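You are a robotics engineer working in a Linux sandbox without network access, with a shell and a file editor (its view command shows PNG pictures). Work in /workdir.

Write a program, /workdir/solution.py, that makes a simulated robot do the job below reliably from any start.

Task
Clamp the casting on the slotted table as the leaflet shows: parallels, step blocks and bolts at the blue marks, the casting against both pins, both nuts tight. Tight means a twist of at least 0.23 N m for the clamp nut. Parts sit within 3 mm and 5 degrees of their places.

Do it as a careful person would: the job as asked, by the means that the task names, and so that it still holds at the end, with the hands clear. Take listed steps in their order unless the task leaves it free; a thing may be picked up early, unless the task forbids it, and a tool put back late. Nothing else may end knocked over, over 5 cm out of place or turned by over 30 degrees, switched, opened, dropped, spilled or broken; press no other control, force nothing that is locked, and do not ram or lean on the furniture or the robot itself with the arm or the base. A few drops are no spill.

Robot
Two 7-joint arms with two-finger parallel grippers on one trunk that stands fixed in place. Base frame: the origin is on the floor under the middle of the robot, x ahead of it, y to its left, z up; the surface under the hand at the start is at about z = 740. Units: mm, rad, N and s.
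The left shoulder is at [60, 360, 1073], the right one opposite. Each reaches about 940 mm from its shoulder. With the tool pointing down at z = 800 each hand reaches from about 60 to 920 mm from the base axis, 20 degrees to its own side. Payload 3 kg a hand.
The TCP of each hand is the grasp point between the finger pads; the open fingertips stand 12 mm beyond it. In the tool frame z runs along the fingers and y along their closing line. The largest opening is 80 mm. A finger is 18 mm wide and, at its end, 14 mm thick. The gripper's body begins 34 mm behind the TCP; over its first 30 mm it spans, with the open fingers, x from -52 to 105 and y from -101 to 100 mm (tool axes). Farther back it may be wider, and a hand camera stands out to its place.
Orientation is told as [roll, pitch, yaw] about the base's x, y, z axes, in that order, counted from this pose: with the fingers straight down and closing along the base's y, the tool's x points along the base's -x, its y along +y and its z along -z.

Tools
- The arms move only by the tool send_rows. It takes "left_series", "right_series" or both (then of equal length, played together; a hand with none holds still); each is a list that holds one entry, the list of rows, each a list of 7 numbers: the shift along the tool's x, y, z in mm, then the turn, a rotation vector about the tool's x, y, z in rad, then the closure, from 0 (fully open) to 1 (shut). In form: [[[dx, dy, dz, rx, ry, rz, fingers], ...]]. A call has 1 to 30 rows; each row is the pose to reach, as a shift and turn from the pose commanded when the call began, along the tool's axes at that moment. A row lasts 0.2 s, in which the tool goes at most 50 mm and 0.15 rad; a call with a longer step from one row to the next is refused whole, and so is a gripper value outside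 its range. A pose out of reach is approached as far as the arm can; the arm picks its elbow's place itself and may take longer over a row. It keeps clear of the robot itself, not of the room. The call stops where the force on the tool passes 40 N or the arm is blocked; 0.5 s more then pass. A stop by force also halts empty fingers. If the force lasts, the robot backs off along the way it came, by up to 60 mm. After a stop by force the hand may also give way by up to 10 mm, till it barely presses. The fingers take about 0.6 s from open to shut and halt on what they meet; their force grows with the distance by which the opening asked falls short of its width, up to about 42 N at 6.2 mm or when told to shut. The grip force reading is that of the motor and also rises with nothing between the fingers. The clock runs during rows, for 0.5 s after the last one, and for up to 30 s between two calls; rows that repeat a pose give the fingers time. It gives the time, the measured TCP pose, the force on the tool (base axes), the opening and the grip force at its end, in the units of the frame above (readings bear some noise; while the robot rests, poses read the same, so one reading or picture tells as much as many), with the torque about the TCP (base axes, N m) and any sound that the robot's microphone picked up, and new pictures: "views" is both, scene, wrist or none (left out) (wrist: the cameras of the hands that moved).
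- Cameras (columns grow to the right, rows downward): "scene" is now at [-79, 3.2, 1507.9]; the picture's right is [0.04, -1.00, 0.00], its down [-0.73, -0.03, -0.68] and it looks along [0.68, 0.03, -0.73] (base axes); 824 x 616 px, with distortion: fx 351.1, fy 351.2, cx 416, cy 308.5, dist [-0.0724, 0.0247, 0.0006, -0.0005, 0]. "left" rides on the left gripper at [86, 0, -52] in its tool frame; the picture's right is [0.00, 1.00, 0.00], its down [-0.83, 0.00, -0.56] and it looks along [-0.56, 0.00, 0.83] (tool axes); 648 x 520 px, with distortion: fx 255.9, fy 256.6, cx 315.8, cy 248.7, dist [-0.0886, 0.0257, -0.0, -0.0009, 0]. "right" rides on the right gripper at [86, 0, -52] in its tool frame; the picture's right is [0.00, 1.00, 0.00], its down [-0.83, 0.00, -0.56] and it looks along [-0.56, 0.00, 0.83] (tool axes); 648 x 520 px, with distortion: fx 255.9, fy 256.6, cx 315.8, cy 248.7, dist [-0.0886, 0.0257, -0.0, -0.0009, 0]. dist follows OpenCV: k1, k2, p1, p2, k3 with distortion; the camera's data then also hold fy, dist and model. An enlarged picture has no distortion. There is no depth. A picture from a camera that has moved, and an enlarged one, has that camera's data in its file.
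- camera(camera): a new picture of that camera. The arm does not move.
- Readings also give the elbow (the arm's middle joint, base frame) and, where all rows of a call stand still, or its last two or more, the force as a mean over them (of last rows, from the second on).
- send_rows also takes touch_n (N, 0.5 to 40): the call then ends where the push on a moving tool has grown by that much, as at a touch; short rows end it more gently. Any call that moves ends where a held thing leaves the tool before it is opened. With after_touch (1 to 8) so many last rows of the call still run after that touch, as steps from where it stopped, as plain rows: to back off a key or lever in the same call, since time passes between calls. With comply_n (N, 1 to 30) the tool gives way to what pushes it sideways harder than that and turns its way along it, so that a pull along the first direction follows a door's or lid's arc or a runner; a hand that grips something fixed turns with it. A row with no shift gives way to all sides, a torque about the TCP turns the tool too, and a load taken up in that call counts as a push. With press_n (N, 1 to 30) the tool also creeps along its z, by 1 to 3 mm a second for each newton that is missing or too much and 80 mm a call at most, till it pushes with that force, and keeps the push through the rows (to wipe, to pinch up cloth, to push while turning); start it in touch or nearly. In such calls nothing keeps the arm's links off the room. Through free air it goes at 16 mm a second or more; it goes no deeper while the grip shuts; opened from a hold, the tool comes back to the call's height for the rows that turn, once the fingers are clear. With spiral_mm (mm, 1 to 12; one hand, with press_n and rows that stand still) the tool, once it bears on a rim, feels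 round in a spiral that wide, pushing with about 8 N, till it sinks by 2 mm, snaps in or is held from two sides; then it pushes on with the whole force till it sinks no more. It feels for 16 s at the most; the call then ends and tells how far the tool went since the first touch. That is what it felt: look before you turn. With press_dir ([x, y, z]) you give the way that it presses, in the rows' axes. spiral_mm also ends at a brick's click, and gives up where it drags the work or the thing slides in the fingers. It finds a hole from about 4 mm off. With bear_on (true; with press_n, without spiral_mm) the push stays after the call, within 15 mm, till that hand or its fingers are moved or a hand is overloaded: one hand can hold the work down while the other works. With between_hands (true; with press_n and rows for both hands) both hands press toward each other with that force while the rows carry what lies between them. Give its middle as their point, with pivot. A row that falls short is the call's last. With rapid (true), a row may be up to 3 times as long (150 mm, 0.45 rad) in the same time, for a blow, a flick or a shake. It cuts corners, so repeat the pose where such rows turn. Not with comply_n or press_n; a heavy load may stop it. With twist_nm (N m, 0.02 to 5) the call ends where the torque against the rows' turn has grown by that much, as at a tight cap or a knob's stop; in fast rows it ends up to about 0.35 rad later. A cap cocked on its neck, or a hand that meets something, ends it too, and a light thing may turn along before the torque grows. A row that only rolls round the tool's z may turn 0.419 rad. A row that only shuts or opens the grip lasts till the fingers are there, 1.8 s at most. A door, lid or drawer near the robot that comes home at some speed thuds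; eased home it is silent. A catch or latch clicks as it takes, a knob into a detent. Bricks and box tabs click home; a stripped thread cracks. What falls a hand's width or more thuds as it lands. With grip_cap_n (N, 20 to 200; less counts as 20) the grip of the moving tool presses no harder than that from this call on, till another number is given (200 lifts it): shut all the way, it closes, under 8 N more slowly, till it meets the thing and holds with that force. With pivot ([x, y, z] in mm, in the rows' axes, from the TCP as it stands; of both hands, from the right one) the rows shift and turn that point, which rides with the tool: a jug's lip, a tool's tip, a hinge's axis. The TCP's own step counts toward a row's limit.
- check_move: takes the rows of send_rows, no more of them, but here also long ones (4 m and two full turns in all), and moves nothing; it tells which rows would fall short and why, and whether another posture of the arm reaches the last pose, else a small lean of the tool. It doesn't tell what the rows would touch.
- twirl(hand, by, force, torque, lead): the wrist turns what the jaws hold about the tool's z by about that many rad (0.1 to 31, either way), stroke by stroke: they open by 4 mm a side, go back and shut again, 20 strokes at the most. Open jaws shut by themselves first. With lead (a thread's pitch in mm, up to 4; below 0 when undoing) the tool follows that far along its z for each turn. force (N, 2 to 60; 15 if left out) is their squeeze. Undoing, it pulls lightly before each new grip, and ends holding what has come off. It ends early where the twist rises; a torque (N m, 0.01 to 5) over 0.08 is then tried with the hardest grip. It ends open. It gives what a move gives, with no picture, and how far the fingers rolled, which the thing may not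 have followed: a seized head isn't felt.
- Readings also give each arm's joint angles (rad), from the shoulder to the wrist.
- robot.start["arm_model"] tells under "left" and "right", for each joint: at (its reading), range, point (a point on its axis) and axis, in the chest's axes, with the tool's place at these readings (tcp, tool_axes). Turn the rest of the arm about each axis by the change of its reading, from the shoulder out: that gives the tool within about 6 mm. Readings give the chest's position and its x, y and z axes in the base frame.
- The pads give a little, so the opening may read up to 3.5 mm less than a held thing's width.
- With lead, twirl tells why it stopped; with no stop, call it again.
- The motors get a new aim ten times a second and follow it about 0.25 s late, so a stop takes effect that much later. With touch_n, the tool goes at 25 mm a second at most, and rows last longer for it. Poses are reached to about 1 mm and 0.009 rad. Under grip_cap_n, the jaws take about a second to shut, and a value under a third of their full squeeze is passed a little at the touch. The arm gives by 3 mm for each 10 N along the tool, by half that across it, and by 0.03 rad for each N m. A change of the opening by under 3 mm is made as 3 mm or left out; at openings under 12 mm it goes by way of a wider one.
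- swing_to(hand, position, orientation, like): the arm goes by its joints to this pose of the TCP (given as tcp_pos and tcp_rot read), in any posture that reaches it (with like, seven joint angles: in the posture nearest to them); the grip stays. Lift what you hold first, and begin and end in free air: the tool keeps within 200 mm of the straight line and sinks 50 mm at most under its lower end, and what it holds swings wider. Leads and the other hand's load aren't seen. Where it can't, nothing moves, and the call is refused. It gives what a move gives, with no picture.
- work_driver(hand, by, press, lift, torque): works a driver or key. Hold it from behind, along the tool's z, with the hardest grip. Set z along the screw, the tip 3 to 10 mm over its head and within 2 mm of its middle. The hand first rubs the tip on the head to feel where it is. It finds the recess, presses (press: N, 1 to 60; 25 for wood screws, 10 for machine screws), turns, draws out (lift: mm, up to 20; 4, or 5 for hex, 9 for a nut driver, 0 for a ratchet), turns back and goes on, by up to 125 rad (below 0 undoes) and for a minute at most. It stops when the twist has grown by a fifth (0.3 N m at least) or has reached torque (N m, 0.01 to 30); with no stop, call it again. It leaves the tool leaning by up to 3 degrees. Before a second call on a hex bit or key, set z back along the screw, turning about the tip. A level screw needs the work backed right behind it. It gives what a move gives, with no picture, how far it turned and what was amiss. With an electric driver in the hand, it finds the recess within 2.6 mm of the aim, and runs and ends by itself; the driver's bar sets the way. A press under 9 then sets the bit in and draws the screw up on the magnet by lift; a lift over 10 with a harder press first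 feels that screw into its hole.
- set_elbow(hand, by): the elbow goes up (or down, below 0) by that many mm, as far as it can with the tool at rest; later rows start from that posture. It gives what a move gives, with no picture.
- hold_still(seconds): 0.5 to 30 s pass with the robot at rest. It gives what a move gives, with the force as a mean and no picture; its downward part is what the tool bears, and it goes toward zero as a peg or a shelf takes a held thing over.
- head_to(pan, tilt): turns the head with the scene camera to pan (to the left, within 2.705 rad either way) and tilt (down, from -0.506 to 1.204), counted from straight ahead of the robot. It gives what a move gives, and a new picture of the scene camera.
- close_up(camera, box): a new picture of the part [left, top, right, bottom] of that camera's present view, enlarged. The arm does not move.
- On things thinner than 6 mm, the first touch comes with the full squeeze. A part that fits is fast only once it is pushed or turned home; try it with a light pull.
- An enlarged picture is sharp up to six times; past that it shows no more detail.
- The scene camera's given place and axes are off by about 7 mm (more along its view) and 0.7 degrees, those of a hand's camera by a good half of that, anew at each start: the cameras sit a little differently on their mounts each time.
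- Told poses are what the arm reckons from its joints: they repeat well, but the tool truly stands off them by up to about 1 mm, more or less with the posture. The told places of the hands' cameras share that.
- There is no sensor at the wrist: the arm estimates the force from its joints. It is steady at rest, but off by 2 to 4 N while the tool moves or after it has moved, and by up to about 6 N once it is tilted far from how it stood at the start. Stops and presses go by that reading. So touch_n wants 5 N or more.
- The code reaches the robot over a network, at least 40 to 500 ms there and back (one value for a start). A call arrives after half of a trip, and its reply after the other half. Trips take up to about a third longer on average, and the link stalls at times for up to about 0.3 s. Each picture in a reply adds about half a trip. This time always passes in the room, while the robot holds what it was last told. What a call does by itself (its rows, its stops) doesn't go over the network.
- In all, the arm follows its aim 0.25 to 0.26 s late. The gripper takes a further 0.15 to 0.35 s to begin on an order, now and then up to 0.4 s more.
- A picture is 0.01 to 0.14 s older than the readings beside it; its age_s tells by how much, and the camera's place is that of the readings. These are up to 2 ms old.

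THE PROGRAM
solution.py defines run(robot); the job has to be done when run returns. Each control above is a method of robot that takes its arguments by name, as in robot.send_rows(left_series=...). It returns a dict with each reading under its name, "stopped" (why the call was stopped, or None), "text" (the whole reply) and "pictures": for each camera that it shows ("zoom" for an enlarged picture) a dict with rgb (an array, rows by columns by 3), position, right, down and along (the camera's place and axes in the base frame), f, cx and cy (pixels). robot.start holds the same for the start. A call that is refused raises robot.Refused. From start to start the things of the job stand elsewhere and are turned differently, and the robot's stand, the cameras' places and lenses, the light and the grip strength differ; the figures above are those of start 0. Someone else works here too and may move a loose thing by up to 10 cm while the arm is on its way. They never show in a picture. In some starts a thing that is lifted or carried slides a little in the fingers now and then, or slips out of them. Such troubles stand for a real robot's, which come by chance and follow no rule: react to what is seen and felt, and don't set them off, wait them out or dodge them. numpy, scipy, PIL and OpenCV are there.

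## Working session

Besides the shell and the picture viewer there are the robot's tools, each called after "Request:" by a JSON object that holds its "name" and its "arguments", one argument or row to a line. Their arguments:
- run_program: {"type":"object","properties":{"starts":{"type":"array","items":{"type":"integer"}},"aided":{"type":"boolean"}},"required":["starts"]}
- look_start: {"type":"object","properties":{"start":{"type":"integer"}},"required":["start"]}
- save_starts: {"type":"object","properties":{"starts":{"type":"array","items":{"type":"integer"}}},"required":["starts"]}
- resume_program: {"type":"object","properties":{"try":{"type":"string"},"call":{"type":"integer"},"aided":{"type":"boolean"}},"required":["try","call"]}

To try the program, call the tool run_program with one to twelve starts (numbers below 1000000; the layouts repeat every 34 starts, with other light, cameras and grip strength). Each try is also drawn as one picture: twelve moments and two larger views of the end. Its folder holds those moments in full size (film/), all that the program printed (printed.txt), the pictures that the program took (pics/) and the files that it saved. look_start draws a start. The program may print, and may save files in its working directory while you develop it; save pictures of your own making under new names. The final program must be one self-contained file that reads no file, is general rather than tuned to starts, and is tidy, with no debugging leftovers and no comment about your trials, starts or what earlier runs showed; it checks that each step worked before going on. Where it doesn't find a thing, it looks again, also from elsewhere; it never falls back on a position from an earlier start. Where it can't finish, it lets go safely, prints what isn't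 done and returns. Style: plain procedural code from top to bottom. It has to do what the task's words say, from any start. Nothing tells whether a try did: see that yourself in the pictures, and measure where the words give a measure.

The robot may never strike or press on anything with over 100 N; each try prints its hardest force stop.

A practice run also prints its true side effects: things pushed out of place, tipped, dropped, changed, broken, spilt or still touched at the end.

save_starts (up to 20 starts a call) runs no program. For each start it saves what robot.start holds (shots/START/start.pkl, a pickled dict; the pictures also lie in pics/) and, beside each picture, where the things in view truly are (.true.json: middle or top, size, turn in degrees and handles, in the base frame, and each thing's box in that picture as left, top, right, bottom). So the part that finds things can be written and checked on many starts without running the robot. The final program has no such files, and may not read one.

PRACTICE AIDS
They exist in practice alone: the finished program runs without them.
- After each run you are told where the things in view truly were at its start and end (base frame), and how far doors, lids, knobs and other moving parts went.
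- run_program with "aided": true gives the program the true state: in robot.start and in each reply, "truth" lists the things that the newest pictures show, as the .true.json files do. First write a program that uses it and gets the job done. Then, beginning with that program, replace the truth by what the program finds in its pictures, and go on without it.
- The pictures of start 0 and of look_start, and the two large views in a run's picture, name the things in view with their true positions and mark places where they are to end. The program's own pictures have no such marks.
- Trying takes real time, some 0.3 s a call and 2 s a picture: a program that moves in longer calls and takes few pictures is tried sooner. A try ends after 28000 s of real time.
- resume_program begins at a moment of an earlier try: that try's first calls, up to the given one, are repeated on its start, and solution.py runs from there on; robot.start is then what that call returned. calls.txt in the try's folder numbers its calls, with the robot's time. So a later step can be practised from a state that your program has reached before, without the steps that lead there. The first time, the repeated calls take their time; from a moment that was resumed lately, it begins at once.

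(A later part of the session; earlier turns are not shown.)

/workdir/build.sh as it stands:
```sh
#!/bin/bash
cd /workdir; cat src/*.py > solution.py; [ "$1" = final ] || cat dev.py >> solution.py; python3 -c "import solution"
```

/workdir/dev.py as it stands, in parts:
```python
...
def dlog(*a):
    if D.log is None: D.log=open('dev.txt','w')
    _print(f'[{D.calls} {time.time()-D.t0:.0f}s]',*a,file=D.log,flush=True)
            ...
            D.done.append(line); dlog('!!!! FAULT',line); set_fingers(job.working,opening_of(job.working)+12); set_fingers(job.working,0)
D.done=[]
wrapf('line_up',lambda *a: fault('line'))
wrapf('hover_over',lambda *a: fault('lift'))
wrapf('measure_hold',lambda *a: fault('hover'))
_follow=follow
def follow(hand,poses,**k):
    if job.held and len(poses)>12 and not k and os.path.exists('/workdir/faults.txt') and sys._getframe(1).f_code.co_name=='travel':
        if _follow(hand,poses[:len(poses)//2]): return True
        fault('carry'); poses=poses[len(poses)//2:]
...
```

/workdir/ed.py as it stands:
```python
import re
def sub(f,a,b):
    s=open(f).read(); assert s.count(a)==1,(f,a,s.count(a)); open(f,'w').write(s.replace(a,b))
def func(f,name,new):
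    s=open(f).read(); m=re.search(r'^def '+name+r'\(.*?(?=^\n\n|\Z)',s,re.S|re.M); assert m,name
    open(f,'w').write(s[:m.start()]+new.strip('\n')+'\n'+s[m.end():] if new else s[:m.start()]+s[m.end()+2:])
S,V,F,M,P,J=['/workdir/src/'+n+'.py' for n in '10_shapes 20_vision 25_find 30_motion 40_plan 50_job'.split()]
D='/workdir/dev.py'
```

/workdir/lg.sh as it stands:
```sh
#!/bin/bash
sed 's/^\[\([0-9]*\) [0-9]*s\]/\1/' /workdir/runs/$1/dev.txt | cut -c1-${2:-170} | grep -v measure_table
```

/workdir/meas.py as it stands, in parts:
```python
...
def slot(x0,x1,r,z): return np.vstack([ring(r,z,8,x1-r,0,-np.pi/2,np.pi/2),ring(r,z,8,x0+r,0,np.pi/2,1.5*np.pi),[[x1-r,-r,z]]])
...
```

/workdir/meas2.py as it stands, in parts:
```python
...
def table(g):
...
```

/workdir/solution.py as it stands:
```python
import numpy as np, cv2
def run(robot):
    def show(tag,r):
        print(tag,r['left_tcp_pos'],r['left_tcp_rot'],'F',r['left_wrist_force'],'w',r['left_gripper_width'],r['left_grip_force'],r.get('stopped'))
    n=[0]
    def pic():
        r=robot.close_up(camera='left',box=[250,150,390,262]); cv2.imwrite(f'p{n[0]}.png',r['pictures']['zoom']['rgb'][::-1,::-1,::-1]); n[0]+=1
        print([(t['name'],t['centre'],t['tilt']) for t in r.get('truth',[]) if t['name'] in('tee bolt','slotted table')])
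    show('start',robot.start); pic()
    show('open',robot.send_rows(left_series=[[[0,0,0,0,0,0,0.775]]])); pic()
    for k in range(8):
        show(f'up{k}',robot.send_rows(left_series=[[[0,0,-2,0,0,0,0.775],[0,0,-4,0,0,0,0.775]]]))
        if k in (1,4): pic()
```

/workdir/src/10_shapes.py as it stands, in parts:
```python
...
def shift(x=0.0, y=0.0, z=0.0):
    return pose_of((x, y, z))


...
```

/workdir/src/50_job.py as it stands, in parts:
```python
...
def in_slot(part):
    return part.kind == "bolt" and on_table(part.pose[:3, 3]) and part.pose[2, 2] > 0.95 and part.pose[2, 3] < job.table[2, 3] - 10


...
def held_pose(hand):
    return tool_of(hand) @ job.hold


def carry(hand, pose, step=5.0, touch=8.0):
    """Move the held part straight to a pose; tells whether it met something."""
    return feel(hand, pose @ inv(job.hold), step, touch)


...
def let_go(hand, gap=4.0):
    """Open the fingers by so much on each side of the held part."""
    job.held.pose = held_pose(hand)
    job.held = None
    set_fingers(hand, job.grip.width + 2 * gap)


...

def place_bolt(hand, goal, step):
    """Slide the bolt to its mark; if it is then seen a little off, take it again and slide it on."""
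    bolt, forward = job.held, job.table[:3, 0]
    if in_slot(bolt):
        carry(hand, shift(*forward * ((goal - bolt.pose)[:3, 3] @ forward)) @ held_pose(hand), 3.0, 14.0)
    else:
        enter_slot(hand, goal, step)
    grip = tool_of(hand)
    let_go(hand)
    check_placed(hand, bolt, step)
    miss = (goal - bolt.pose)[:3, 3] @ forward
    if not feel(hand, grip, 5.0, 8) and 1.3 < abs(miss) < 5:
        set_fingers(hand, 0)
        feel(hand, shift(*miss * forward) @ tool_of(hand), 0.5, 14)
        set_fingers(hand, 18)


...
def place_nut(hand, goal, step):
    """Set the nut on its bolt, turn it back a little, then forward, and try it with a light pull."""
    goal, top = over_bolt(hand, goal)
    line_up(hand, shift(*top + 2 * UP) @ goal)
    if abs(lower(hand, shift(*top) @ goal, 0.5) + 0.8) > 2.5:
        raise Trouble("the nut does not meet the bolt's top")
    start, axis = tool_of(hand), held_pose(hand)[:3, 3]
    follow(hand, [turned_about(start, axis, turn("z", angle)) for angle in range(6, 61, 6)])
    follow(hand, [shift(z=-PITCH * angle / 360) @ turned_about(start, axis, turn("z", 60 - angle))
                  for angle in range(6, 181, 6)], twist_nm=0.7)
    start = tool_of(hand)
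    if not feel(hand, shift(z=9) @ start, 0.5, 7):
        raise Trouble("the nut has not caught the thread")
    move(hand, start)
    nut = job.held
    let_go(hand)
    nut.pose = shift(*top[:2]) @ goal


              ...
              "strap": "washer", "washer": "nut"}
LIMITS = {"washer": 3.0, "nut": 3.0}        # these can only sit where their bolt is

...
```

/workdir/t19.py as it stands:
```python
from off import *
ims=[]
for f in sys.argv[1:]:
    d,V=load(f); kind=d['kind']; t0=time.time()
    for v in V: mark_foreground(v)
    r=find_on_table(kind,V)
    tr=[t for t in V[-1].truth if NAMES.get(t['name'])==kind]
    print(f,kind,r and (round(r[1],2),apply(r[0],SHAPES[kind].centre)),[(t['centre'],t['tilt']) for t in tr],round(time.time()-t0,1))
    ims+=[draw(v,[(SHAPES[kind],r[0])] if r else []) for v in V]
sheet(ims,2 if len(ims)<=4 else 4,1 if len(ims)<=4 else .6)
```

```bash
cd /workdir && cat > e4.py <<'EOF'
from ed import *
func(J,'place_bolt','''
def place_bolt(hand, goal, step):
    """Slide the bolt to its mark, from the front or from where it stands in its slot."""
    forward = job.table[:3, 0]
    if in_slot(job.held):
        carry(hand, shift(*forward * ((goal - job.held.pose)[:3, 3] @ forward)) @ held_pose(hand), 2.0, 14.0)
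    else:
        enter_slot(hand, goal, step)
    let_go(hand)
''')
sub(J,'''LIMITS = {"washer": 3.0, "nut": 3.0}        # these can only sit where their bolt is''','''LIMITS = {"bolt": 1.7, "washer": 3.0, "nut": 3.0}       # the bolt sets the place of strap, washer and nut''')
sub(J,'nut.pose = shift(*top[:2]) @ goal','nut.pose = shift(*top[:2] / 2) @ goal')
sub(D,"D.done=[]\n",'''D.done=[]
_enter=enter_slot
def enter_slot(hand,goal,step):
    _enter(hand,goal,step)
    line=f"{os.getcwd().split('start')[-1]},{step.name},short"
    if os.path.exists('/workdir/faults.txt') and line in open('/workdir/faults.txt').read().splitlines() and line not in D.done:
        D.done.append(line); dlog('!!!! FAULT',line); carry(hand,shift(*-7*job.table[:3,0])@held_pose(hand),2.0,14.0)
''')
EOF
python3 e4.py && echo "9 12" > probe && touch gaps && cat > faults.txt <<'EOF'
9,right bolt,short
6,back parallel,carry
6,right pin,hover
6,left bolt,lift
6,left washer,carry
12,front parallel,lift
12,casting,carry
12,right strap,carry
12,right nut,lift
16,left pin,carry
16,left bolt,carry
16,left step block,carry
16,left nut,carry
EOF
./build.sh && python3 t19.py runs/019_start9/d056_table_bolt.pkl; grep -n "in_slot" src/*.py | cut -c1-150
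```

```text
runs/019_start9/d056_table_bolt.pkl bolt None [([600.0, 10.0, 797.0], 0), ([557.0, -385.0, 796.0], 0)] 2.7
src/50_job.py:130:def in_slot(part):
src/50_job.py:153:    if not in_slot(part) and feel(hand, shift(z=25) @ tool_of(hand), 3.0, 15):
src/50_job.py:412:    if in_slot(job.held):
src/50_job.py:567:    strays = [part for part in loose_parts() if on_table(centre_of(part)) and not in_slot(part)]
```

Request:
{"name": "run_program", "arguments": {
  "starts": [9,6,12,16],
  "aided": true
}}

```text
start 9: the program ran to its end; ended at 1940 s after 949 calls; force stops 0; side effects: none; picture: runs/021_start9/film.png
truly, at the start (base frame, mm): slotted table middle [686.0, -87.0, 756.0], turned -85.0 degrees; aluminium casting middle [742.0, 275.0, 768.0], turned -116.0 degrees; stop pin middle [611.0, 360.0, 763.0], turned 35.0 degrees; tee bolt middle [547.0, 237.0, 796.0], turned -89.0 degrees; steel parallel middle [820.0, -467.0, 749.0], turned -143.0 degrees; step block middle [755.0, 165.0, 773.0], turned 23.0 degrees; strap clamp middle [652.0, 259.0, 766.0], turned -89.0 degrees; clamp washer middle [633.0, 158.0, 762.0], turned -89.0 degrees; stop pin middle [568.0, -436.0, 775.0], turned -88.0 degrees; tee bolt middle [557.0, -385.0, 796.0], turned -100.0 degrees; steel parallel middle [716.0, -433.0, 761.0], turned -100.0 degrees; step block middle [743.0, -240.0, 752.0], turned 8.0 degrees; strap clamp middle [657.0, -423.0, 766.0], turned -100.0 degrees; clamp washer middle [654.0, -321.0, 762.0], turned -100.0 degrees; clamp nut middle [532.0, 189.0, 760.0], turned 77.0 degrees; clamp nut middle [558.0, -208.0, 748.0], turned 3.0 degrees
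truly, at the end (base frame, mm): slotted table middle [686.0, -87.0, 756.0], turned -85.0 degrees; aluminium casting middle [687.0, -87.0, 806.0], turned -86.0 degrees; stop pin middle [717.0, -55.0, 783.0], turned 4.0 degrees; tee bolt middle [680.0, -28.0, 798.0], turned -91.0 degrees; steel parallel middle [700.0, -85.0, 781.0], turned -86.0 degrees; step block middle [667.0, 10.0, 793.0], turned -86.0 degrees; strap clamp middle [680.0, -18.0, 820.0], turned 94.0 degrees; clamp washer middle [681.0, -27.0, 829.0], turned -109.0 degrees; stop pin middle [722.0, -115.0, 783.0], turned -78.0 degrees; tee bolt middle [691.0, -147.0, 797.0], turned -91.0 degrees; steel parallel middle [673.0, -89.0, 781.0], turned -86.0 degrees; step block middle [682.0, -186.0, 793.0], turned -86.0 degrees; strap clamp middle [691.0, -156.0, 820.0], turned -85.0 degrees; clamp washer middle [690.0, -147.0, 829.0], turned -89.0 degrees; clamp nut middle [680.0, -28.0, 840.0], turned -117.0 degrees; clamp nut middle [691.0, -147.0, 840.0], turned 114.0 degrees
Mishap: the pin slipped out.
Mishap: the right bolt does not sit in its place.
Mishap: something is under the block.
The casting is clamped.

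start 6: the program ran to its end; ended at 2325 s after 1167 calls; force stops 3, the hardest at 46 N; side effects: none; picture: runs/021_start6/film.png
truly, at the start (base frame, mm): slotted table middle [709.0, 26.0, 756.0], turned -102.0 degrees; aluminium casting middle [873.0, 336.0, 756.0], turned -52.0 degrees; stop pin middle [573.0, 460.0, 747.0], turned 90.0 degrees; tee bolt middle [573.0, 351.0, 796.0], turned -91.0 degrees; steel parallel middle [792.0, -306.0, 761.0], turned 150.0 degrees; step block middle [747.0, 218.0, 773.0], turned 1.0 degrees; strap clamp middle [678.0, 370.0, 766.0], turned -91.0 degrees; clamp washer middle [657.0, 270.0, 762.0], turned -91.0 degrees; stop pin middle [629.0, -343.0, 775.0], turned 37.0 degrees; tee bolt middle [564.0, -304.0, 796.0], turned -90.0 degrees; steel parallel middle [719.0, -368.0, 761.0], turned -60.0 degrees; step block middle [741.0, -219.0, 773.0], turned 116.0 degrees; strap clamp middle [669.0, -324.0, 766.0], turned -90.0 degrees; clamp washer middle [649.0, -224.0, 762.0], turned -90.0 degrees; clamp nut middle [631.0, 325.0, 760.0], turned -133.0 degrees; clamp nut middle [553.0, -150.0, 748.0], turned -132.0 degrees
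truly, at the end (base frame, mm): slotted table middle [709.0, 26.0, 756.0], turned -102.0 degrees; aluminium casting middle [873.0, 336.0, 756.0], turned -52.0 degrees; stop pin middle [718.0, 3.0, 797.0], turned 162.0 degrees; tee bolt middle [573.0, 351.0, 796.0], turned -91.0 degrees; steel parallel middle [724.0, 23.0, 781.0], turned -102.0 degrees; step block middle [747.0, 218.0, 773.0], turned 1.0 degrees; strap clamp middle [678.0, 370.0, 766.0], turned -91.0 degrees; clamp washer middle [657.0, 270.0, 762.0], turned -91.0 degrees; stop pin middle [735.0, -10.0, 783.0], turned 55.0 degrees; tee bolt middle [564.0, -304.0, 796.0], turned -90.0 degrees; steel parallel middle [695.0, 28.0, 781.0], turned -102.0 degrees; step block middle [741.0, -219.0, 773.0], turned 116.0 degrees; strap clamp middle [669.0, -324.0, 766.0], turned -90.0 degrees; clamp washer middle [649.0, -224.0, 762.0], turned -90.0 degrees; clamp nut middle [631.0, 325.0, 760.0], turned -133.0 degrees; clamp nut middle [553.0, -150.0, 748.0], turned -132.0 degrees
Mishap: the parallel slipped out.
Mishap: the fingers did not close on the parallel.
Mishap: the parallel slipped out.
Mishap: the pin slipped out.
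Mishap: the left hand was stopped on its way.
Mishap: the left hand did not get there.
Mishap: the right hand was stopped on its way.
Mishap: the right hand did not get there.
Mishap: the pin slipped out.
Mishap: the left hand did not get there.
Mishap: the left hand was stopped on its way.
Mishap: the left hand did not get there.
Mishap: the left hand did not get there.
Mishap: the pin slipped out.
Mishap: no pin was found.
Mishap: no pin was found.
Mishap: no pin was found.
Giving up: too many mishaps.
Not done: the right pin is not in its place; the left pin is not in its place; the casting is not in its place; the left bolt is not in its place; the right bolt is not in its place; the right step block is not in its place; the left step block is not in its place; the left strap is not in its place; the right strap is not in its place; the right washer is not in its place; the left washer is not in its place; the right nut is not in its place; the left nut is not in its place.

start 12: the program ran to its end; ended at 2418 s after 1424 calls; force stops 0; side effects: none; picture: runs/021_start12/film.png
truly, at the start (base frame, mm): slotted table middle [693.0, -13.0, 756.0], turned -114.0 degrees; aluminium casting middle [748.0, 415.0, 765.0], turned 154.0 degrees; stop pin middle [621.0, 386.0, 775.0], turned 25.0 degrees; tee bolt middle [555.0, 300.0, 796.0], turned -86.0 degrees; steel parallel middle [725.0, -431.0, 761.0], turned -109.0 degrees; step block middle [743.0, 249.0, 773.0], turned 91.0 degrees; strap clamp middle [659.0, 327.0, 766.0], turned -86.0 degrees; clamp washer middle [645.0, 226.0, 762.0], turned -86.0 degrees; stop pin middle [438.0, -400.0, 763.0], turned 162.0 degrees; tee bolt middle [532.0, -344.0, 796.0], turned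 -109.0 degrees; steel parallel middle [682.0, -416.0, 761.0], turned -109.0 degrees; step block middle [777.0, -231.0, 752.0], turned -60.0 degrees; strap clamp middle [625.0, -397.0, 766.0], turned -109.0 degrees; clamp washer middle [639.0, -296.0, 762.0], turned -109.0 degrees; clamp nut middle [571.0, 176.0, 760.0], turned 97.0 degrees; clamp nut middle [545.0, -269.0, 760.0], turned -30.0 degrees
truly, at the end (base frame, mm): slotted table middle [693.0, -13.0, 756.0], turned -114.0 degrees; aluminium casting middle [693.0, -13.0, 806.0], turned 66.0 degrees; stop pin middle [711.0, -53.0, 783.0], turned 3.0 degrees; tee bolt middle [716.0, 43.0, 798.0], turned -119.0 degrees; step block middle [722.0, 83.0, 793.0], turned -114.0 degrees; strap clamp middle [720.0, 49.0, 820.0], turned 65.0 degrees; clamp washer middle [717.0, 42.0, 829.0], turned -97.0 degrees; stop pin middle [735.0, 1.0, 783.0], turned 48.0 degrees; tee bolt middle [669.0, -68.0, 798.0], turned -119.0 degrees; steel parallel middle [680.0, -7.0, 781.0], turned -113.0 degrees; step block middle [643.0, -97.0, 793.0], turned -114.0 degrees; strap clamp middle [663.0, -78.0, 820.0], turned -115.0 degrees; clamp washer middle [668.0, -68.0, 829.0], turned -92.0 degrees; clamp nut middle [716.0, 42.0, 840.0], turned -131.0 degrees; clamp nut middle [669.0, -67.0, 840.0], turned 131.0 degrees; clamp parts board middle [635.0, -353.0, 752.0], turned -109.0 degrees
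Mishap: the parallel slipped out.
Mishap: the pin slipped out.
Mishap: the pin slipped out.
Mishap: the pin is not where it was.
Mishap: the pin does not go into its hole.
Mishap: the pin does not go into its hole.
Mishap: the casting slipped out.
Mishap: the bolt slipped out.
Mishap: the strap slipped out.
Mishap: the nut slipped out.
The right strap seems to be out of its place.
The casting is clamped.

start 16: the program ran to its end; ended at 1583 s after 867 calls; force stops 0; side effects: none; picture: runs/021_start16/film.png
truly, at the start (base frame, mm): slotted table middle [673.0, 40.0, 756.0], turned -103.0 degrees; aluminium casting middle [709.0, 397.0, 768.0], turned 136.0 degrees; stop pin middle [575.0, 452.0, 763.0], turned 60.0 degrees; tee bolt middle [510.0, 336.0, 796.0], turned -93.0 degrees; steel parallel middle [808.0, -280.0, 745.0], turned 92.0 degrees; step block middle [718.0, 293.0, 773.0], turned -20.0 degrees; strap clamp middle [615.0, 351.0, 766.0], turned -93.0 degrees; clamp washer middle [591.0, 252.0, 762.0], turned -93.0 degrees; stop pin middle [563.0, -366.0, 775.0], turned -126.0 degrees; tee bolt middle [541.0, -333.0, 796.0], turned -77.0 degrees; steel parallel middle [707.0, -315.0, 761.0], turned -77.0 degrees; step block middle [698.0, -172.0, 773.0], turned 161.0 degrees; strap clamp middle [648.0, -328.0, 766.0], turned -77.0 degrees; clamp washer middle [606.0, -236.0, 762.0], turned -77.0 degrees; clamp nut middle [512.0, 298.0, 760.0], turned 78.0 degrees; clamp nut middle [545.0, -172.0, 748.0], turned 41.0 degrees
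truly, at the end (base frame, mm): slotted table middle [673.0, 40.0, 756.0], turned -103.0 degrees; aluminium casting middle [674.0, 40.0, 806.0], turned 78.0 degrees; stop pin middle [712.0, 62.0, 783.0], turned 55.0 degrees; tee bolt middle [687.0, 99.0, 798.0], turned -108.0 degrees; steel parallel middle [658.0, 43.0, 781.0], turned -104.0 degrees; step block middle [684.0, 140.0, 793.0], turned -103.0 degrees; strap clamp middle [689.0, 108.0, 820.0], turned 78.0 degrees; clamp washer middle [687.0, 98.0, 829.0], turned -107.0 degrees; stop pin middle [699.0, 4.0, 783.0], turned -147.0 degrees; tee bolt middle [660.0, -18.0, 798.0], turned -18.0 degrees; step block middle [640.0, -54.0, 793.0], turned -103.0 degrees; strap clamp middle [658.0, -28.0, 820.0], turned -103.0 degrees; clamp washer middle [660.0, -19.0, 829.0], turned -57.0 degrees; clamp nut middle [687.0, 99.0, 840.0], turned -142.0 degrees; clamp nut middle [660.0, -18.0, 840.0], turned 134.0 degrees; clamp parts board middle [608.0, 306.0, 752.0], turned -93.0 degrees
Mishap: the pin slipped out.
Mishap: the pin slipped out.
Mishap: the bolt slipped out.
Mishap: the block slipped out.
Mishap: the nut slipped out.
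The casting is clamped.
```

```bash
cd /workdir; for s in 9 12; do echo "== $s"; ./lg.sh 021_start$s 900 | sed 's/  */ /g' | grep -E "PROFILE|GAP|END" | cut -c1-330; done;  ./lg.sh 021_start9 900 | grep TEXT | head -1; for s in 9 12 16; do ./lg.sh 021_start$s 200 | sed 's/  */ /g' | grep -E "stroke.*True|stroke 45" | cut -c1-175; done
```

```text
== 9
680 PROFILE free 0.1/1.5:- 0.1/15:- 0.15/1.5:- 0.15/15:- 0.2/1.5:- 0.2/15:66 0.25/1.5:- 0.25/15:32
703 PROFILE False 0.08 0.12 0.00 0.04 0.05 0.06 -0.03 0.00 0.04 -0.01 0.11 -0.03 0.03 0.03 -0.02 0.16 -0.05 -0.01 after -0.01
726 PROFILE True 0.23 0.36 0.13 0.11 0.03 -0.03 0.06 -0.05 0.11 0.05 0.06 0.21 0.11 0.06 0.23 0.15 0.27 0.17 after 0.03
728 PROFILE twirl 0.3 time: 1472.4 | left_tcp_pos: [530.1, 520.0, 1090.4] | left_tcp_rot: [-0.002, 0.0, 0.002] | left_wrist_force: [-0.2, -0.2, -0.4] | left_mean force: [-0.2, -0.17, -0.4] | left_wrist_torque: [0.04, 0.01, -0.1] | left_gripper_width: 32.7 | left_grip_force: 0.2 | left_joint angles 1.501 2
731 PROFILE twirl 0.4 time: 1485.2 | left_tcp_pos: [530.1, 520.0, 1090.3] | left_tcp_rot: [-0.002, 0.0, 0.002] | left_wrist_force: [-2.1, -0.4, 0.2] | left_mean force: [-2.1, -0.36, 0.22] | left_wrist_torque: [0.07, -0.23, -0.06] | left_gripper_width: 32.7 | left_grip_force: 0.1 | left_joint angle 1.501 2
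879 PROFILE free 0.1/1.5:20 0.1/15:- 0.15/1.5:- 0.15/15:153 0.2/1.5:- 0.2/15:- 0.25/1.5:- 0.25/15:-
902 PROFILE False 0.07 0.12 0.04 0.08 0.02 0.06 0.05 0.06 0.05 -0.03 -0.06 0.04 0.06 0.05 0.01 0.06 -0.11 0.08 after 0.06
925 PROFILE True 0.16 0.04 0.00 -0.04 0.22 0.25 0.24 0.17 0.18 0.23 0.26 0.24 0.16 0.11 0.10 -0.02 0.07 0.07 after 0.07
927 PROFILE twirl 0.3 time: 1886.5 | left_tcp_pos: [681.8, -28.4, 848.8] | left_tcp_rot: [0.004, -0.002, -0.201] | left_wrist_force: [-0.9, -0.6, -0.5] | left_mean force: [-0.94, -0.62, -0.53] | left_wrist_torque: [0.06, -0.25, 0.05] | left_gripper_width: 42.9 | left_grip_force: 0.1 | left_joint a 0.297 2
930 PROFILE twirl 0.4 time: 1898.0 | left_tcp_pos: [680.0, -29.7, 848.6] | left_tcp_rot: [-0.002, 0.0, -1.361] | left_wrist_force: [-0.6, 3.1, 0.4] | left_mean force: [-0.69, 2.04, -0.02] | left_wrist_torque: [-0.31, -0.13, -0.04] | left_gripper_width: 43.2 | left_grip_force: 0.1 | left_joint angl 1.501 2
943 GAP 10.199341798863355 [-46.5 26.5 162.7] [('casting', array([ 1.6, 0.7, 35.2]), 0), ('pin', array([34. , 30.3, 12.2]), 0), ('pin', array([ 34.3, -29.9, 12.2]), 0)]
946 GAP 10.116969452789501 [ 26.3 -28.6 182. ] [('casting', array([ 1.6, 0.7, 35.2]), 0), ('pin', array([34. , 30.3, 12.2]), 0), ('pin', array([ 34.3, -29.9, 12.2]), 0)]
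949 END 1939.3 cpu 90.828021878 MB 343
== 12
1097 PROFILE free 0.1/1.5:2 0.1/15:22 0.15/1.5:12 0.15/15:- 0.2/1.5:- 0.2/15:- 0.25/1.5:41 0.25/15:-
1120 PROFILE False 0.11 0.02 0.07 -0.01 0.08 0.04 -0.01 0.18 0.08 0.05 0.07 0.15 0.02 0.13 0.02 0.06 -0.02 0.21 after 0.2
1143 PROFILE True 0.13 0.19 0.38 0.29 0.25 0.09 0.20 0.07 0.05 0.12 0.01 -0.11 -0.07 -0.09 0.08 0.25 0.17 0.20 after 0.0
1145 PROFILE twirl 0.3 time: 1956.1 | left_tcp_pos: [529.9, 519.9, 1090.1] | left_tcp_rot: [-0.002, -0.002, -0.004] | left_wrist_force: [0.9, 0.6, -1.4] | left_mean force: [0.95, 0.52, -1.34] | left_wrist_torque: [-0.27, 0.19, -0.16] | left_gripper_width: 33.5 | left_grip_force: 0.1 | left_joint an 0.192 2
1148 PROFILE twirl 0.4 time: 1966.7 | left_tcp_pos: [529.9, 519.9, 1090.1] | left_tcp_rot: [-0.002, -0.002, -0.004] | left_wrist_force: [0.9, 0.4, -1.3] | left_mean force: [1.02, 0.43, -1.24] | left_wrist_torque: [-0.24, 0.25, -0.11] | left_gripper_width: 33.5 | left_grip_force: 0.2 | left_joint an 1.501 2
1346 PROFILE free 0.1/1.5:8 0.1/15:- 0.15/1.5:- 0.15/15:1 0.2/1.5:- 0.2/15:11 0.25/1.5:- 0.25/15:-
1369 PROFILE False -0.08 -0.17 -0.12 -0.25 -0.06 -0.20 -0.21 -0.05 -0.23 -0.02 -0.16 0.05 -0.07 -0.08 -0.12 -0.25 -0.19 -0.17 after -0.18
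1392 PROFILE True -0.11 -0.18 0.00 0.15 -0.15 0.27 0.03 0.10 -0.04 -0.06 0.06 -0.26 -0.10 -0.23 -0.26 0.10 0.08 0.11 after -0.22
1394 PROFILE twirl 0.3 time: 2358.2 | left_tcp_pos: [716.6, 41.9, 849.8] | left_tcp_rot: [0.003, 0.002, 0.028] | left_wrist_force: [1.1, 0.5, 0.3] | left_mean force: [1.4, 0.63, 0.34] | left_wrist_torque: [-0.25, -0.06, -0.07] | left_gripper_width: 42.8 | left_grip_force: 0.0 | left_joint angles: [ 0.192 2
1397 PROFILE twirl 0.4 time: 2368.5 | left_tcp_pos: [716.2, 41.2, 849.8] | left_tcp_rot: [0.004, 0.0, -1.257] | left_wrist_force: [2.1, 0.6, -1.2] | left_mean force: [2.17, 0.6, -1.15] | left_wrist_torque: [-0.55, 0.14, -0.14] | left_gripper_width: 42.6 | left_grip_force: 0.1 | left_joint angles: [ 1.501 2
1418 GAP 9.504275175507933 [ 25.8 33.5 192.5] [('casting', array([ 0.5, 0.2, 34. ]), 0), ('pin', array([ 33. , -29.3, 11. ]), 0), ('pin', array([33.5, 29.8, 11. ]), 0)]
1421 GAP 9.503632259041789 [ 24.2 -27.7 192.5] [('casting', array([ 0.5, 0.2, 34. ]), 0), ('pin', array([ 33. , -29.3, 11. ]), 0), ('pin', array([33.5, 29.8, 11. ]), 0)]
1424 END 2418.1 cpu 169.934291924 MB 350
724   TEXT time: 1459.1 | left_tcp_pos: [530.2, 520.0, 1090.3] | left_tcp_rot: [-0.002, 0.0, 0.002] | left_wrist_force: [-1.6, 0.1, 0.8] | left_mean force: [-1.58, 0.08, 0.77] | left_wrist_torque: [0.05, -0.27, 0.0] | left_gripper_width: 32.7 | left_grip_force: 0.1 | left_joint angles: [-0.361, -0.168, 0.031, 2.21, 0.007, 1.1, -0.332] | left_elbow: [88.1, 368.1, 1397.9] | right_tcp_pos: [690.4, -147.3, 849.9] | right_tcp_rot: [0.0, 0.0, 1.808] | right_wrist_force: [-0.6, 1.7, -2.0] | right_mean force: [-0.63, 1.75, -1.9] | right_wrist_torque: [0.09, 0.08, 0.17] | right_gripper_width: 27.6 | right_grip_force: 23.9 | right_joint angles: [0.007, 0.67, 0.356, 1.742, -0.311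, 0.787, -1.295] | right_elbow: [316.8, -329.0, 1273.0] | right joints a
585 stroke 170 twist 0.27 True rolled 142 tq 0.19 (26.7, 23.8) off [ 0.2 -1.3 -1.1] bolt[ 1.2 -60.7 26.2]-1 strap[ 0.4 -70.7 49.2]2 nut[ 1.2 -60.7 75.2]140
593 stroke 45 twist 0.27 False rolled 45 tq -0.17 (27.6, 24.1) off [-0.9 0.1 -0.2] bolt[ 1.2 -60.7 26.2]-5 strap[ 0.4 -70.7 49.2]2 nut[ 1.2 -60.7 75.2]95
638 stroke 170 twist 0.27 True rolled 91 tq 0.1 (26.7, 24.2) off [-0.3 -0. -0.1] bolt[ 1.2 -60.7 26.2]-1 strap[ 0.4 -70.7 49.2]1 nut[ 1.2 -60.7 70.2]71
645 stroke 45 twist 0.27 True rolled 9 tq 0.2 (26.7, 23.9) off [ 0.6 -0.2 0.4] bolt[ 1.2 -60.7 26.2]-5 strap[ 0.4 -70.7 49.2]1 nut[ 1.2 -60.7 70.2]62
652 stroke 45 twist 0.27 True rolled 6 tq 0.16 (27.3, 24.5) off [0.4 0.8 1. ] bolt[ 1.2 -60.7 26.2]-5 strap[ 0.4 -70.7 49.2]1 nut[ 1.2 -60.7 70.2]57
838 stroke 170 twist 0.27 True rolled 162 tq -0.09 (26.7, 23.7) off [ 0.3 -0.2 0. ] bolt[-0.6 58.8 27.2]-5 strap[ 0.1 67.8 49.2]1 nut[-0.5 58.8 69.2]-23
845 stroke 45 twist 0.27 True rolled 12 tq -0.02 (26.7, 24.1) off [-0.2 0.5 0.5] bolt[-0.6 58.8 27.2]-5 strap[ 0.1 67.8 49.2]1 nut[-0.5 58.8 69.2]-23
852 stroke 45 twist 0.27 True rolled 13 tq -0.16 (26.7, 23.7) off [ 0.6 0.4 -0.1] bolt[-0.6 58.8 27.2]-5 strap[ 0.1 67.8 49.2]1 nut[-0.5 58.8 69.2]-23
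1012 stroke 170 twist 0.27 True rolled 153 tq -0.12 (27.3, 27.7) off [-0. -0.3 -0.1] bolt[ 0.6 -60.2 25. ]-2 strap[ -1. -71.8 48. ]-1 nut[ 0.6 -60.2 71. ]-176
1020 stroke 45 twist 0.27 False rolled 45 tq 0.16 (27.4, 28.2) off [-0.7 0.1 0. ] bolt[ 0.6 -60.2 25. ]-6 strap[ -0.1 -71.4 48. ]-1 nut[ 0.6 -60.2 71. ]139
1058 stroke 170 twist 0.27 True rolled 108 tq 0.04 (26.7, 28.0) off [-0.1 1. -0.5] bolt[ 0.2 -59.3 26. ]-6 strap[ -0.1 -71.4 48. ]-2 nut[ 0.2 -59.3 68. ]-94
1065 stroke 45 twist 0.27 True rolled 34 tq 0.04 (26.7, 28.8) off [ 1.1 -0.2 0.1] bolt[ 0.6 -60.2 26. ]-6 strap[ -0.1 -71.4 48. ]-2 nut[ 0.2 -59.3 68. ]-109
1072 stroke 45 twist 0.27 True rolled 5 tq -0.12 (26.7, 27.6) off [0.2 0.7 0.3] bolt[ 0.6 -60.2 26. ]-6 strap[ -1. -71.8 48. ]-2 nut[ 0.2 -59.3 68. ]-110
1223 stroke 170 twist 0.27 True rolled 8 tq -0.24 (27.4, 28.3) off [ 0.4 0.7 -0.2] bolt[-0.4 60.3 25. ]4 strap[-0.4 68. 49. ]-1 nut[-0.4 60.3 71. ]-94
1230 stroke 45 twist 0.27 True rolled 36 tq -0.19 (26.7, 27.5) off [-0.2 -0.1 0.1] bolt[ 0.9 59.8 25. ]-6 strap[-0.4 68. 49. ]-1 nut[ 0.9 59.8 71. ]-133
1238 stroke 45 twist 0.27 False rolled 45 tq -0.17 (26.7, 27.9) off [ 0.3 -0.3 0.6] bolt[ 0.9 59.8 25. ]-6 strap[-0.4 68. 49. ]-1 nut[ 0.9 59.8 71. ]-173
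1283 stroke 170 twist 0.27 True rolled 39 tq -0.1 (26.7, 27.7) off [-0.2 -0.4 0.7] bolt[ 0. 59.4 26. ]-6 strap[ 0.9 67.4 48. ]-1 nut[ 0. 59.4 68. ]-15
1290 stroke 45 twist 0.27 True rolled 5 tq 0.08 (26.7, 28.6) off [ 0.5 0.2 -0.2] bolt[ 0. 59.4 26. ]-6 strap[ 0.9 67.4 48. ]-1 nut[ 0. 59.4 68. ]-15
1298 stroke 45 twist 0.27 False rolled 46 tq 0.03 (27.2, 27.4) off [0.1 0.6 0. ] bolt[ 0. 59.4 26. ]-6 strap[ 0.9 67.4 48. ]-1 nut[ 0. 59.4 68. ]-16
1305 stroke 170 twist 0.27 True rolled 10 tq -0.34 (26.7, 27.6) off [-0. -0.2 -0.3] bolt[ 0. 59.4 26. ]-6 strap[ 0.9 67.4 48. ]-1 nut[ 0. 59.4 68. ]-16
1312 stroke 45 twist 0.27 True rolled 8 tq -0.27 (26.7, 27.8) off [-0.1 -0. 0.6] bolt[ 0. 59.4 26. ]-6 strap[ 0.9 67.4 48. ]-1 nut[ 0. 59.4 68. ]-16
1319 stroke 45 twist 0.27 True rolled 7 tq -0.16 (26.7, 28.1) off [-0.5 -0. 0.8] bolt[ 0. 59.4 26. ]-6 strap[ 0.9 67.4 48. ]-1 nut[ 0. 59.4 68. ]-16
668 stroke 170 twist 0.27 True rolled 161 tq -0.11 (26.9, 26.6) off [-1.2 1.4 -0.5] bolt[ 1.2 -59.2 26.5]-5 strap[ 1.4 -69.4 48.5]-1 nut[ 1.2 -59.2 68.5]-123
675 stroke 45 twist 0.27 True rolled 10 tq 0.02 (26.7, 26.7) off [-0.5 1.4 0.1] bolt[ 1.2 -59.2 26.5]-5 strap[ 1.4 -69.4 48.5]-1 nut[ 1.2 -59.2 68.5]-123
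682 stroke 45 twist 0.27 True rolled 11 tq 0.11 (26.7, 27.3) off [0.5 0.4 0.3] bolt[ 1.2 -59.2 26.5]-5 strap[ 1.4 -69.4 48.5]-1 nut[ 1.2 -59.2 68.5]-123
758 stroke 170 twist 0.27 True rolled 24 tq 0.04 (27.2, 26.9) off [-0.3 0.5 -0.6] bolt[ 0.3 60.6 25.5]3 strap[ 0.2 69.8 48.5]-0 nut[ 0.3 60.6 74.5]-14
766 stroke 45 twist 0.27 False rolled 45 tq 0.07 (26.9, 27.0) off [-0.1 0.5 0.2] bolt[ 1.3 60.8 25.5]-5 strap[ 0.2 69.8 48.5]-0 nut[ 1.3 60.8 74.5]-59
836 stroke 170 twist 0.27 True rolled 84 tq 0.17 (26.9, 26.7) off [ 0.8 -0.1 -0.2] bolt[ 1.3 60.8 26.5]-5 strap[ 1.2 70. 48.5]1 nut[ 1.3 60.8 68.5]-39
843 stroke 45 twist 0.27 True rolled 1 tq -0.05 (27.0, 26.8) off [0.7 0.1 0.2] bolt[ 1.3 60.8 26.5]-5 strap[ 1.2 70. 48.5]1 nut[ 1.3 60.8 68.5]-39
850 stroke 45 twist 0.27 True rolled 0 tq -0.05 (27.0, 27.1) off [0.2 0.1 0.1] bolt[ 1.3 60.8 26.5]-5 strap[ 1.2 70. 48.5]1 nut[ 1.3 60.8 68.5]-39
```

```bash
cd /workdir && ls && wc -l src/*.py dev.py && cat src/10_shapes.py
```

```text
bak
body.py
body_survey.py
build.sh
cal0.pkl
cal0.py
cal1.py
dev.py
devutil.py
e1.py
e2.py
e3.py
e4.py
ed.py
faults.txt
gaps
lg.sh
lib0.py
lm.py
m.png
m2.png
m3.png
meas.py
meas2.py
mont.py
off.py
pics
probe
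runs
shots
show.py
solution.py
src
start0
summ.py
t1.py
t10.py
t11.py
t12.py
t13.py
t14.py
t15.py
t15a.out
t15b.out
t16.py
t17.py
t18.py
t19.py
t2.py
t3.py
t4.py
t5.py
t6.py
t7.py
t8.out
t8.py
t9.py
   198 src/10_shapes.py
   229 src/20_vision.py
   335 src/25_find.py
   293 src/30_motion.py
   191 src/40_plan.py
   639 src/50_job.py
   169 dev.py
  2054 total
"""Clamp the casting on the slotted table, step by step as the leaflet shows.

The hand cameras are calibrated on the table's blue marks. Every part is found by
fitting its shape to the edges in the pictures, gripped where the hand has room,
measured again in the fingers, set in its place and checked there.
Units are mm, N and degrees; poses are 4 x 4 matrices.
"""
from types import SimpleNamespace as Record

import cv2
import numpy as np
from numpy.linalg import inv, norm
from scipy.optimize import least_squares
from scipy.spatial import ConvexHull
from scipy.spatial.transform import Rotation

cv2.setNumThreads(1)

BENCH_Z = 740.0
HANDS = {"left": 1, "right": -1}
UP = np.array([0.0, 0.0, 1.0])
PITCH = 1.5         # of the bolts' thread
TWIST = 0.27        # N m; a nut has to stand 0.23

job = Record()      # what is known of the robot and the bench; run() fills it


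class Trouble(Exception):
    """A step did not work out."""


# ---------------------------------------------------------------- poses

def pose_of(position=(0, 0, 0), axes=np.eye(3)):
    pose = np.eye(4)
    pose[:3, :3], pose[:3, 3] = axes, position
    return pose


def shift(x=0.0, y=0.0, z=0.0):
    return pose_of((x, y, z))


def turn(axis, degrees):
    """A turn about 'x', 'y', 'z' or a unit vector."""
    if isinstance(axis, str):
        axis = np.eye(3)["xyz".index(axis)]
    return pose_of(axes=cv2.Rodrigues(np.radians(degrees) * np.asarray(axis, float))[0])


def apply(pose, points):
    return np.asarray(points, float) @ pose[:3, :3].T + pose[:3, 3]


def turned_about(pose, point, rotation):
    return shift(*point) @ rotation @ shift(*-np.asarray(point)) @ pose


def unit(vectors):
    return vectors / np.maximum(norm(vectors, axis=-1, keepdims=True), 1e-9)


def angle_between(a, b):
    return np.degrees(np.arctan2(norm(np.cross(a, b), axis=-1), np.sum(a * b, -1)))


def bearing(vector):
    return np.degrees(np.arctan2(vector[..., 1], vector[..., 0]))


def wrap(degrees, period=360.0):
    return (degrees + period / 2) % period - period / 2


def aligning(a, b):
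    """The shortest turn that takes direction a to direction b."""
    return turn(unit(np.cross(a, b)), angle_between(a, b))


def ramp(value, low, high):
    return np.clip((value - low) / (high - low), 0, 1)


# ---------------------------------------------------------------- shapes

def box(x0, x1, y0, y1, z0, z1):
    return np.array([[x, y, z] for x in (x0, x1) for y in (y0, y1) for z in (z0, z1)], float)


def arc(radius, z, x=0.0, y=0.0, start=0, end=360, steps=24):
    angles = np.radians(np.linspace(start, end, steps + 1))
    return np.c_[x + radius * np.cos(angles), y + radius * np.sin(angles), np.full(steps + 1, z)]


def lathe(*profile, x=0.0, y=0.0, steps=24):
    """A round body from (radius, z) pairs."""
    return np.vstack([arc(radius, z, x, y, steps=steps)[:-1] for radius, z in profile])


def slab(outline, y0, y1):
    """An outline in x and z, drawn out along y."""
    return np.array([[x, y, z] for x, z in outline for y in (y0, y1)], float)


def rectangle(x0, x1, y0, y1, z):
    return np.array([[x0, y0, z], [x1, y0, z], [x1, y1, z], [x0, y1, z], [x0, y0, z]], float)


def make_shape(pieces, lines=(), spacing=2.0):
    """A solid of convex pieces, with points along its edges.

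    lines are (polyline, face normal) pairs: rims of holes and painted marks.
    Soft edges lie on round faces and show only where they form the outline.
    """
    hulls = [ConvexHull(piece) for piece in pieces]
    planes = [np.unique(hull.equations.round(5), axis=0) for hull in hulls]
    edges = []
    for index, hull in enumerate(hulls):
        normals = hull.equations[:, :3]
        for face, neighbours in enumerate(hull.neighbors):
            for corner, other in enumerate(neighbours):
                if other > face and normals[face] @ normals[other] < 0.9999:
                    a, b = hull.points[np.delete(hull.simplices[face], corner)]
                    edges.append((a, b, normals[face], normals[other], index))
    for line, normal in lines:
        edges += [(a, b, normal, normal, -1) for a, b in zip(line, line[1:])]
    rows = []
    for a, b, first, second, index in edges:
        count = max(1, int(norm(b - a) / spacing))
        rows += [np.r_[a + (b - a) * (k + 0.5) / count, unit(b - a), first, second, norm(b - a) / count, index]
                 for k in range(count)]
    rows = np.array(rows)
    for index, faces in enumerate(planes):
        seam = (rows[:, :3] @ faces[:, :3].T + faces[:, 3]).max(1) < 0.02
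        rows = rows[~seam | (rows[:, 13] == index) | (rows[:, 13] < 0)]
    corners = np.vstack(pieces)
    centre = (corners.min(0) + corners.max(0)) / 2
    balance = np.average([piece.mean(0) for piece in pieces], 0, [hull.volume for hull in hulls])
    return Record(pieces=pieces, planes=planes, corners=corners, centre=centre, balance=balance,
                  radius=norm(corners - centre, axis=1).max(), points=rows[:, :3], tangents=rows[:, 3:6],
                  first=rows[:, 6:9], second=rows[:, 9:12], lengths=rows[:, 12],
                  soft=(np.sum(rows[:, 6:9] * rows[:, 9:12], 1) > 0.94) & (rows[:, 13] >= 0))


# The slotted table: origin in the middle of its top, x along the slots toward the pin holes.
BLUE_MARKS = [(x0, x1, *sorted((side * y0, side * y1))) for side in (1, -1)
              for x0, x1, y0, y1 in ((-36, 12, 87, 111), (9, 19, 7, 38), (-19, -9, 7, 38))]
TABLE = make_shape(
    [box(-70, 70, -115, 115, -32, -19)]
    + [box(-70, 70, y0, y1, -11.5, 0) for y0, y1 in ((-115, -66), (-54, -6), (6, 54), (66, 115))]
    + [box(-70, 70, y0, y1, -19, -11.5) for y0, y1 in ((-115, -69.7), (-50.3, -9.7), (9.7, 50.3), (69.7, 115))],
    [(rectangle(*mark, 0.2), UP) for mark in BLUE_MARKS]
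    + [(arc(5.4, 0, 33, y, steps=16), UP) for y in (30, -30)], spacing=3.0)

# The parts stand upright on their origins.
SHAPES = {
    "parallel": make_shape([box(-37.85, 37.85, -4.95, 4.95, 0.15, 17.85)]),
    "pin": make_shape([lathe((7, 12.3), (7.2, 45.3), (6.5, 46)), lathe((4.3, 0), (5, 0.8), (5, 12.3))]),
    "casting": make_shape([box(-41.7, 41.7, -25.75, 25.75, 0.4, 23.5), lathe((16.8, 23.5), (16.8, 32.8))],
                          [(arc(8.9, 32.8), UP)]),
    "bolt": make_shape([np.array([[a * u, b * v, z] for a in (1, -1) for b in (1, -1)
                                  for u, v in ((8.8, 6.8), (6.8, 8.8)) for z in (0.1, 5.9)]),
                        lathe((4.9, 5.9), (4.9, 86), (4, 87))]),
    "block": make_shape([box(0, 23.9, -11.9, 11.9, 0.1, 41.9), box(-12, 0, -11.9, 11.9, 0.1, 27.9),
                         box(-23.9, -12, -11.9, 11.9, 0.1, 13.9)]),
    "strap": make_shape([slab([(38.9, 0.1), (38.9, 12.9), (-25.5, 12.9), (-38.9, 5.8), (-38.9, 0.1)], -12.9, 12.9)],
                        [(np.vstack([arc(5.8, z, 1.4, 0, -90, 90, 8), arc(3, z, -17, 2.8, 90, 180, 3),
                                     arc(3, z, -17, -2.8, 180, 270, 3), [[1.4, -5.8, z]]]), normal)
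                         for z, normal in ((12.9, UP), (0.1, -UP))]),
    "washer": make_shape([lathe((11.9, 0), (12.5, 0.6), (12.5, 4.4), (11.9, 5), steps=32)],
                         [(arc(5.9, 5), UP), (arc(5.9, 0), -UP)]),
    "nut": make_shape([lathe((13.5, 3), (14.2, 3.7), (14.2, 14.5), (14, 15.4), (13.4, 16), steps=32),
                       lathe((11.9, 0.1), (11.9, 3), steps=32)], [(arc(5.5, 16), UP), (arc(5.5, 0.1), -UP)]),
}
ROUND = ("pin", "bolt", "washer", "nut")
WAISTS = {"casting": 12, "strap": 6.5, "nut": 9.5}      # turned over about this height, these look much the same
FOOTPRINTS = {"casting": 2700, "strap": 1000, "block": 900, "parallel": 700, "nut": 450, "bolt": 250,
              "washer": 300, "pin": 140}        # the least area of bench that each covers

# A tray has its origin in the middle of its top; on it are holders for bolt, pin, washer and strap.
TRAY_BOARD = make_shape([box(-140, 140, -110, 110, -12, 0)], spacing=4.0)
TRAYS = {side: make_shape(TRAY_BOARD.pieces
                          + [lathe((radius, 0), (radius, height), x=x, y=y * sign, steps=12)
                             for x, y, radius, height in ((-100, 25, 17.5, 8), (-100, 80, 11.5, 10), (-15, -55, 9, 8))]
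                          + [box(-5, 15, 45 * sign + y - 4, 45 * sign + y + 4, 0, 8) for y in (-28, 28)], spacing=50)
         for side, sign in HANDS.items()}

# The leaflet leans back from its origin, the middle of its lower edge.
LEAFLET = make_shape([slab([(-3, 0), (-3, 5), (139, 266), (200, 0)], -218, 218)], spacing=50)

# The hand, in the tool's frame. A finger's origin is on its pad.
FINGER = make_shape([box(-9, 9, 0, 13.7, -6.5, 12),
                     np.vstack([box(-9, 9, 0, 13.7, -7, -6.5), box(-10, 10, 11, 25.5, -24.5, -24)]),
                     box(-10, 10, 11, 25.5, -34, -24)], spacing=50)
PALM = make_shape([box(-21, 21, -101, 101, -104, -34), box(-52, -21, -17, 17, -82, -45),
                   slab([(92, -48), (108, -69), (88, -90), (21, -100), (21, -80), (71, -60)], -16, 16),
                   lathe((48, -104), (68, -170), (68, -280), steps=10)], spacing=50)
POINTING_DOWN = turn("y", 180)
```

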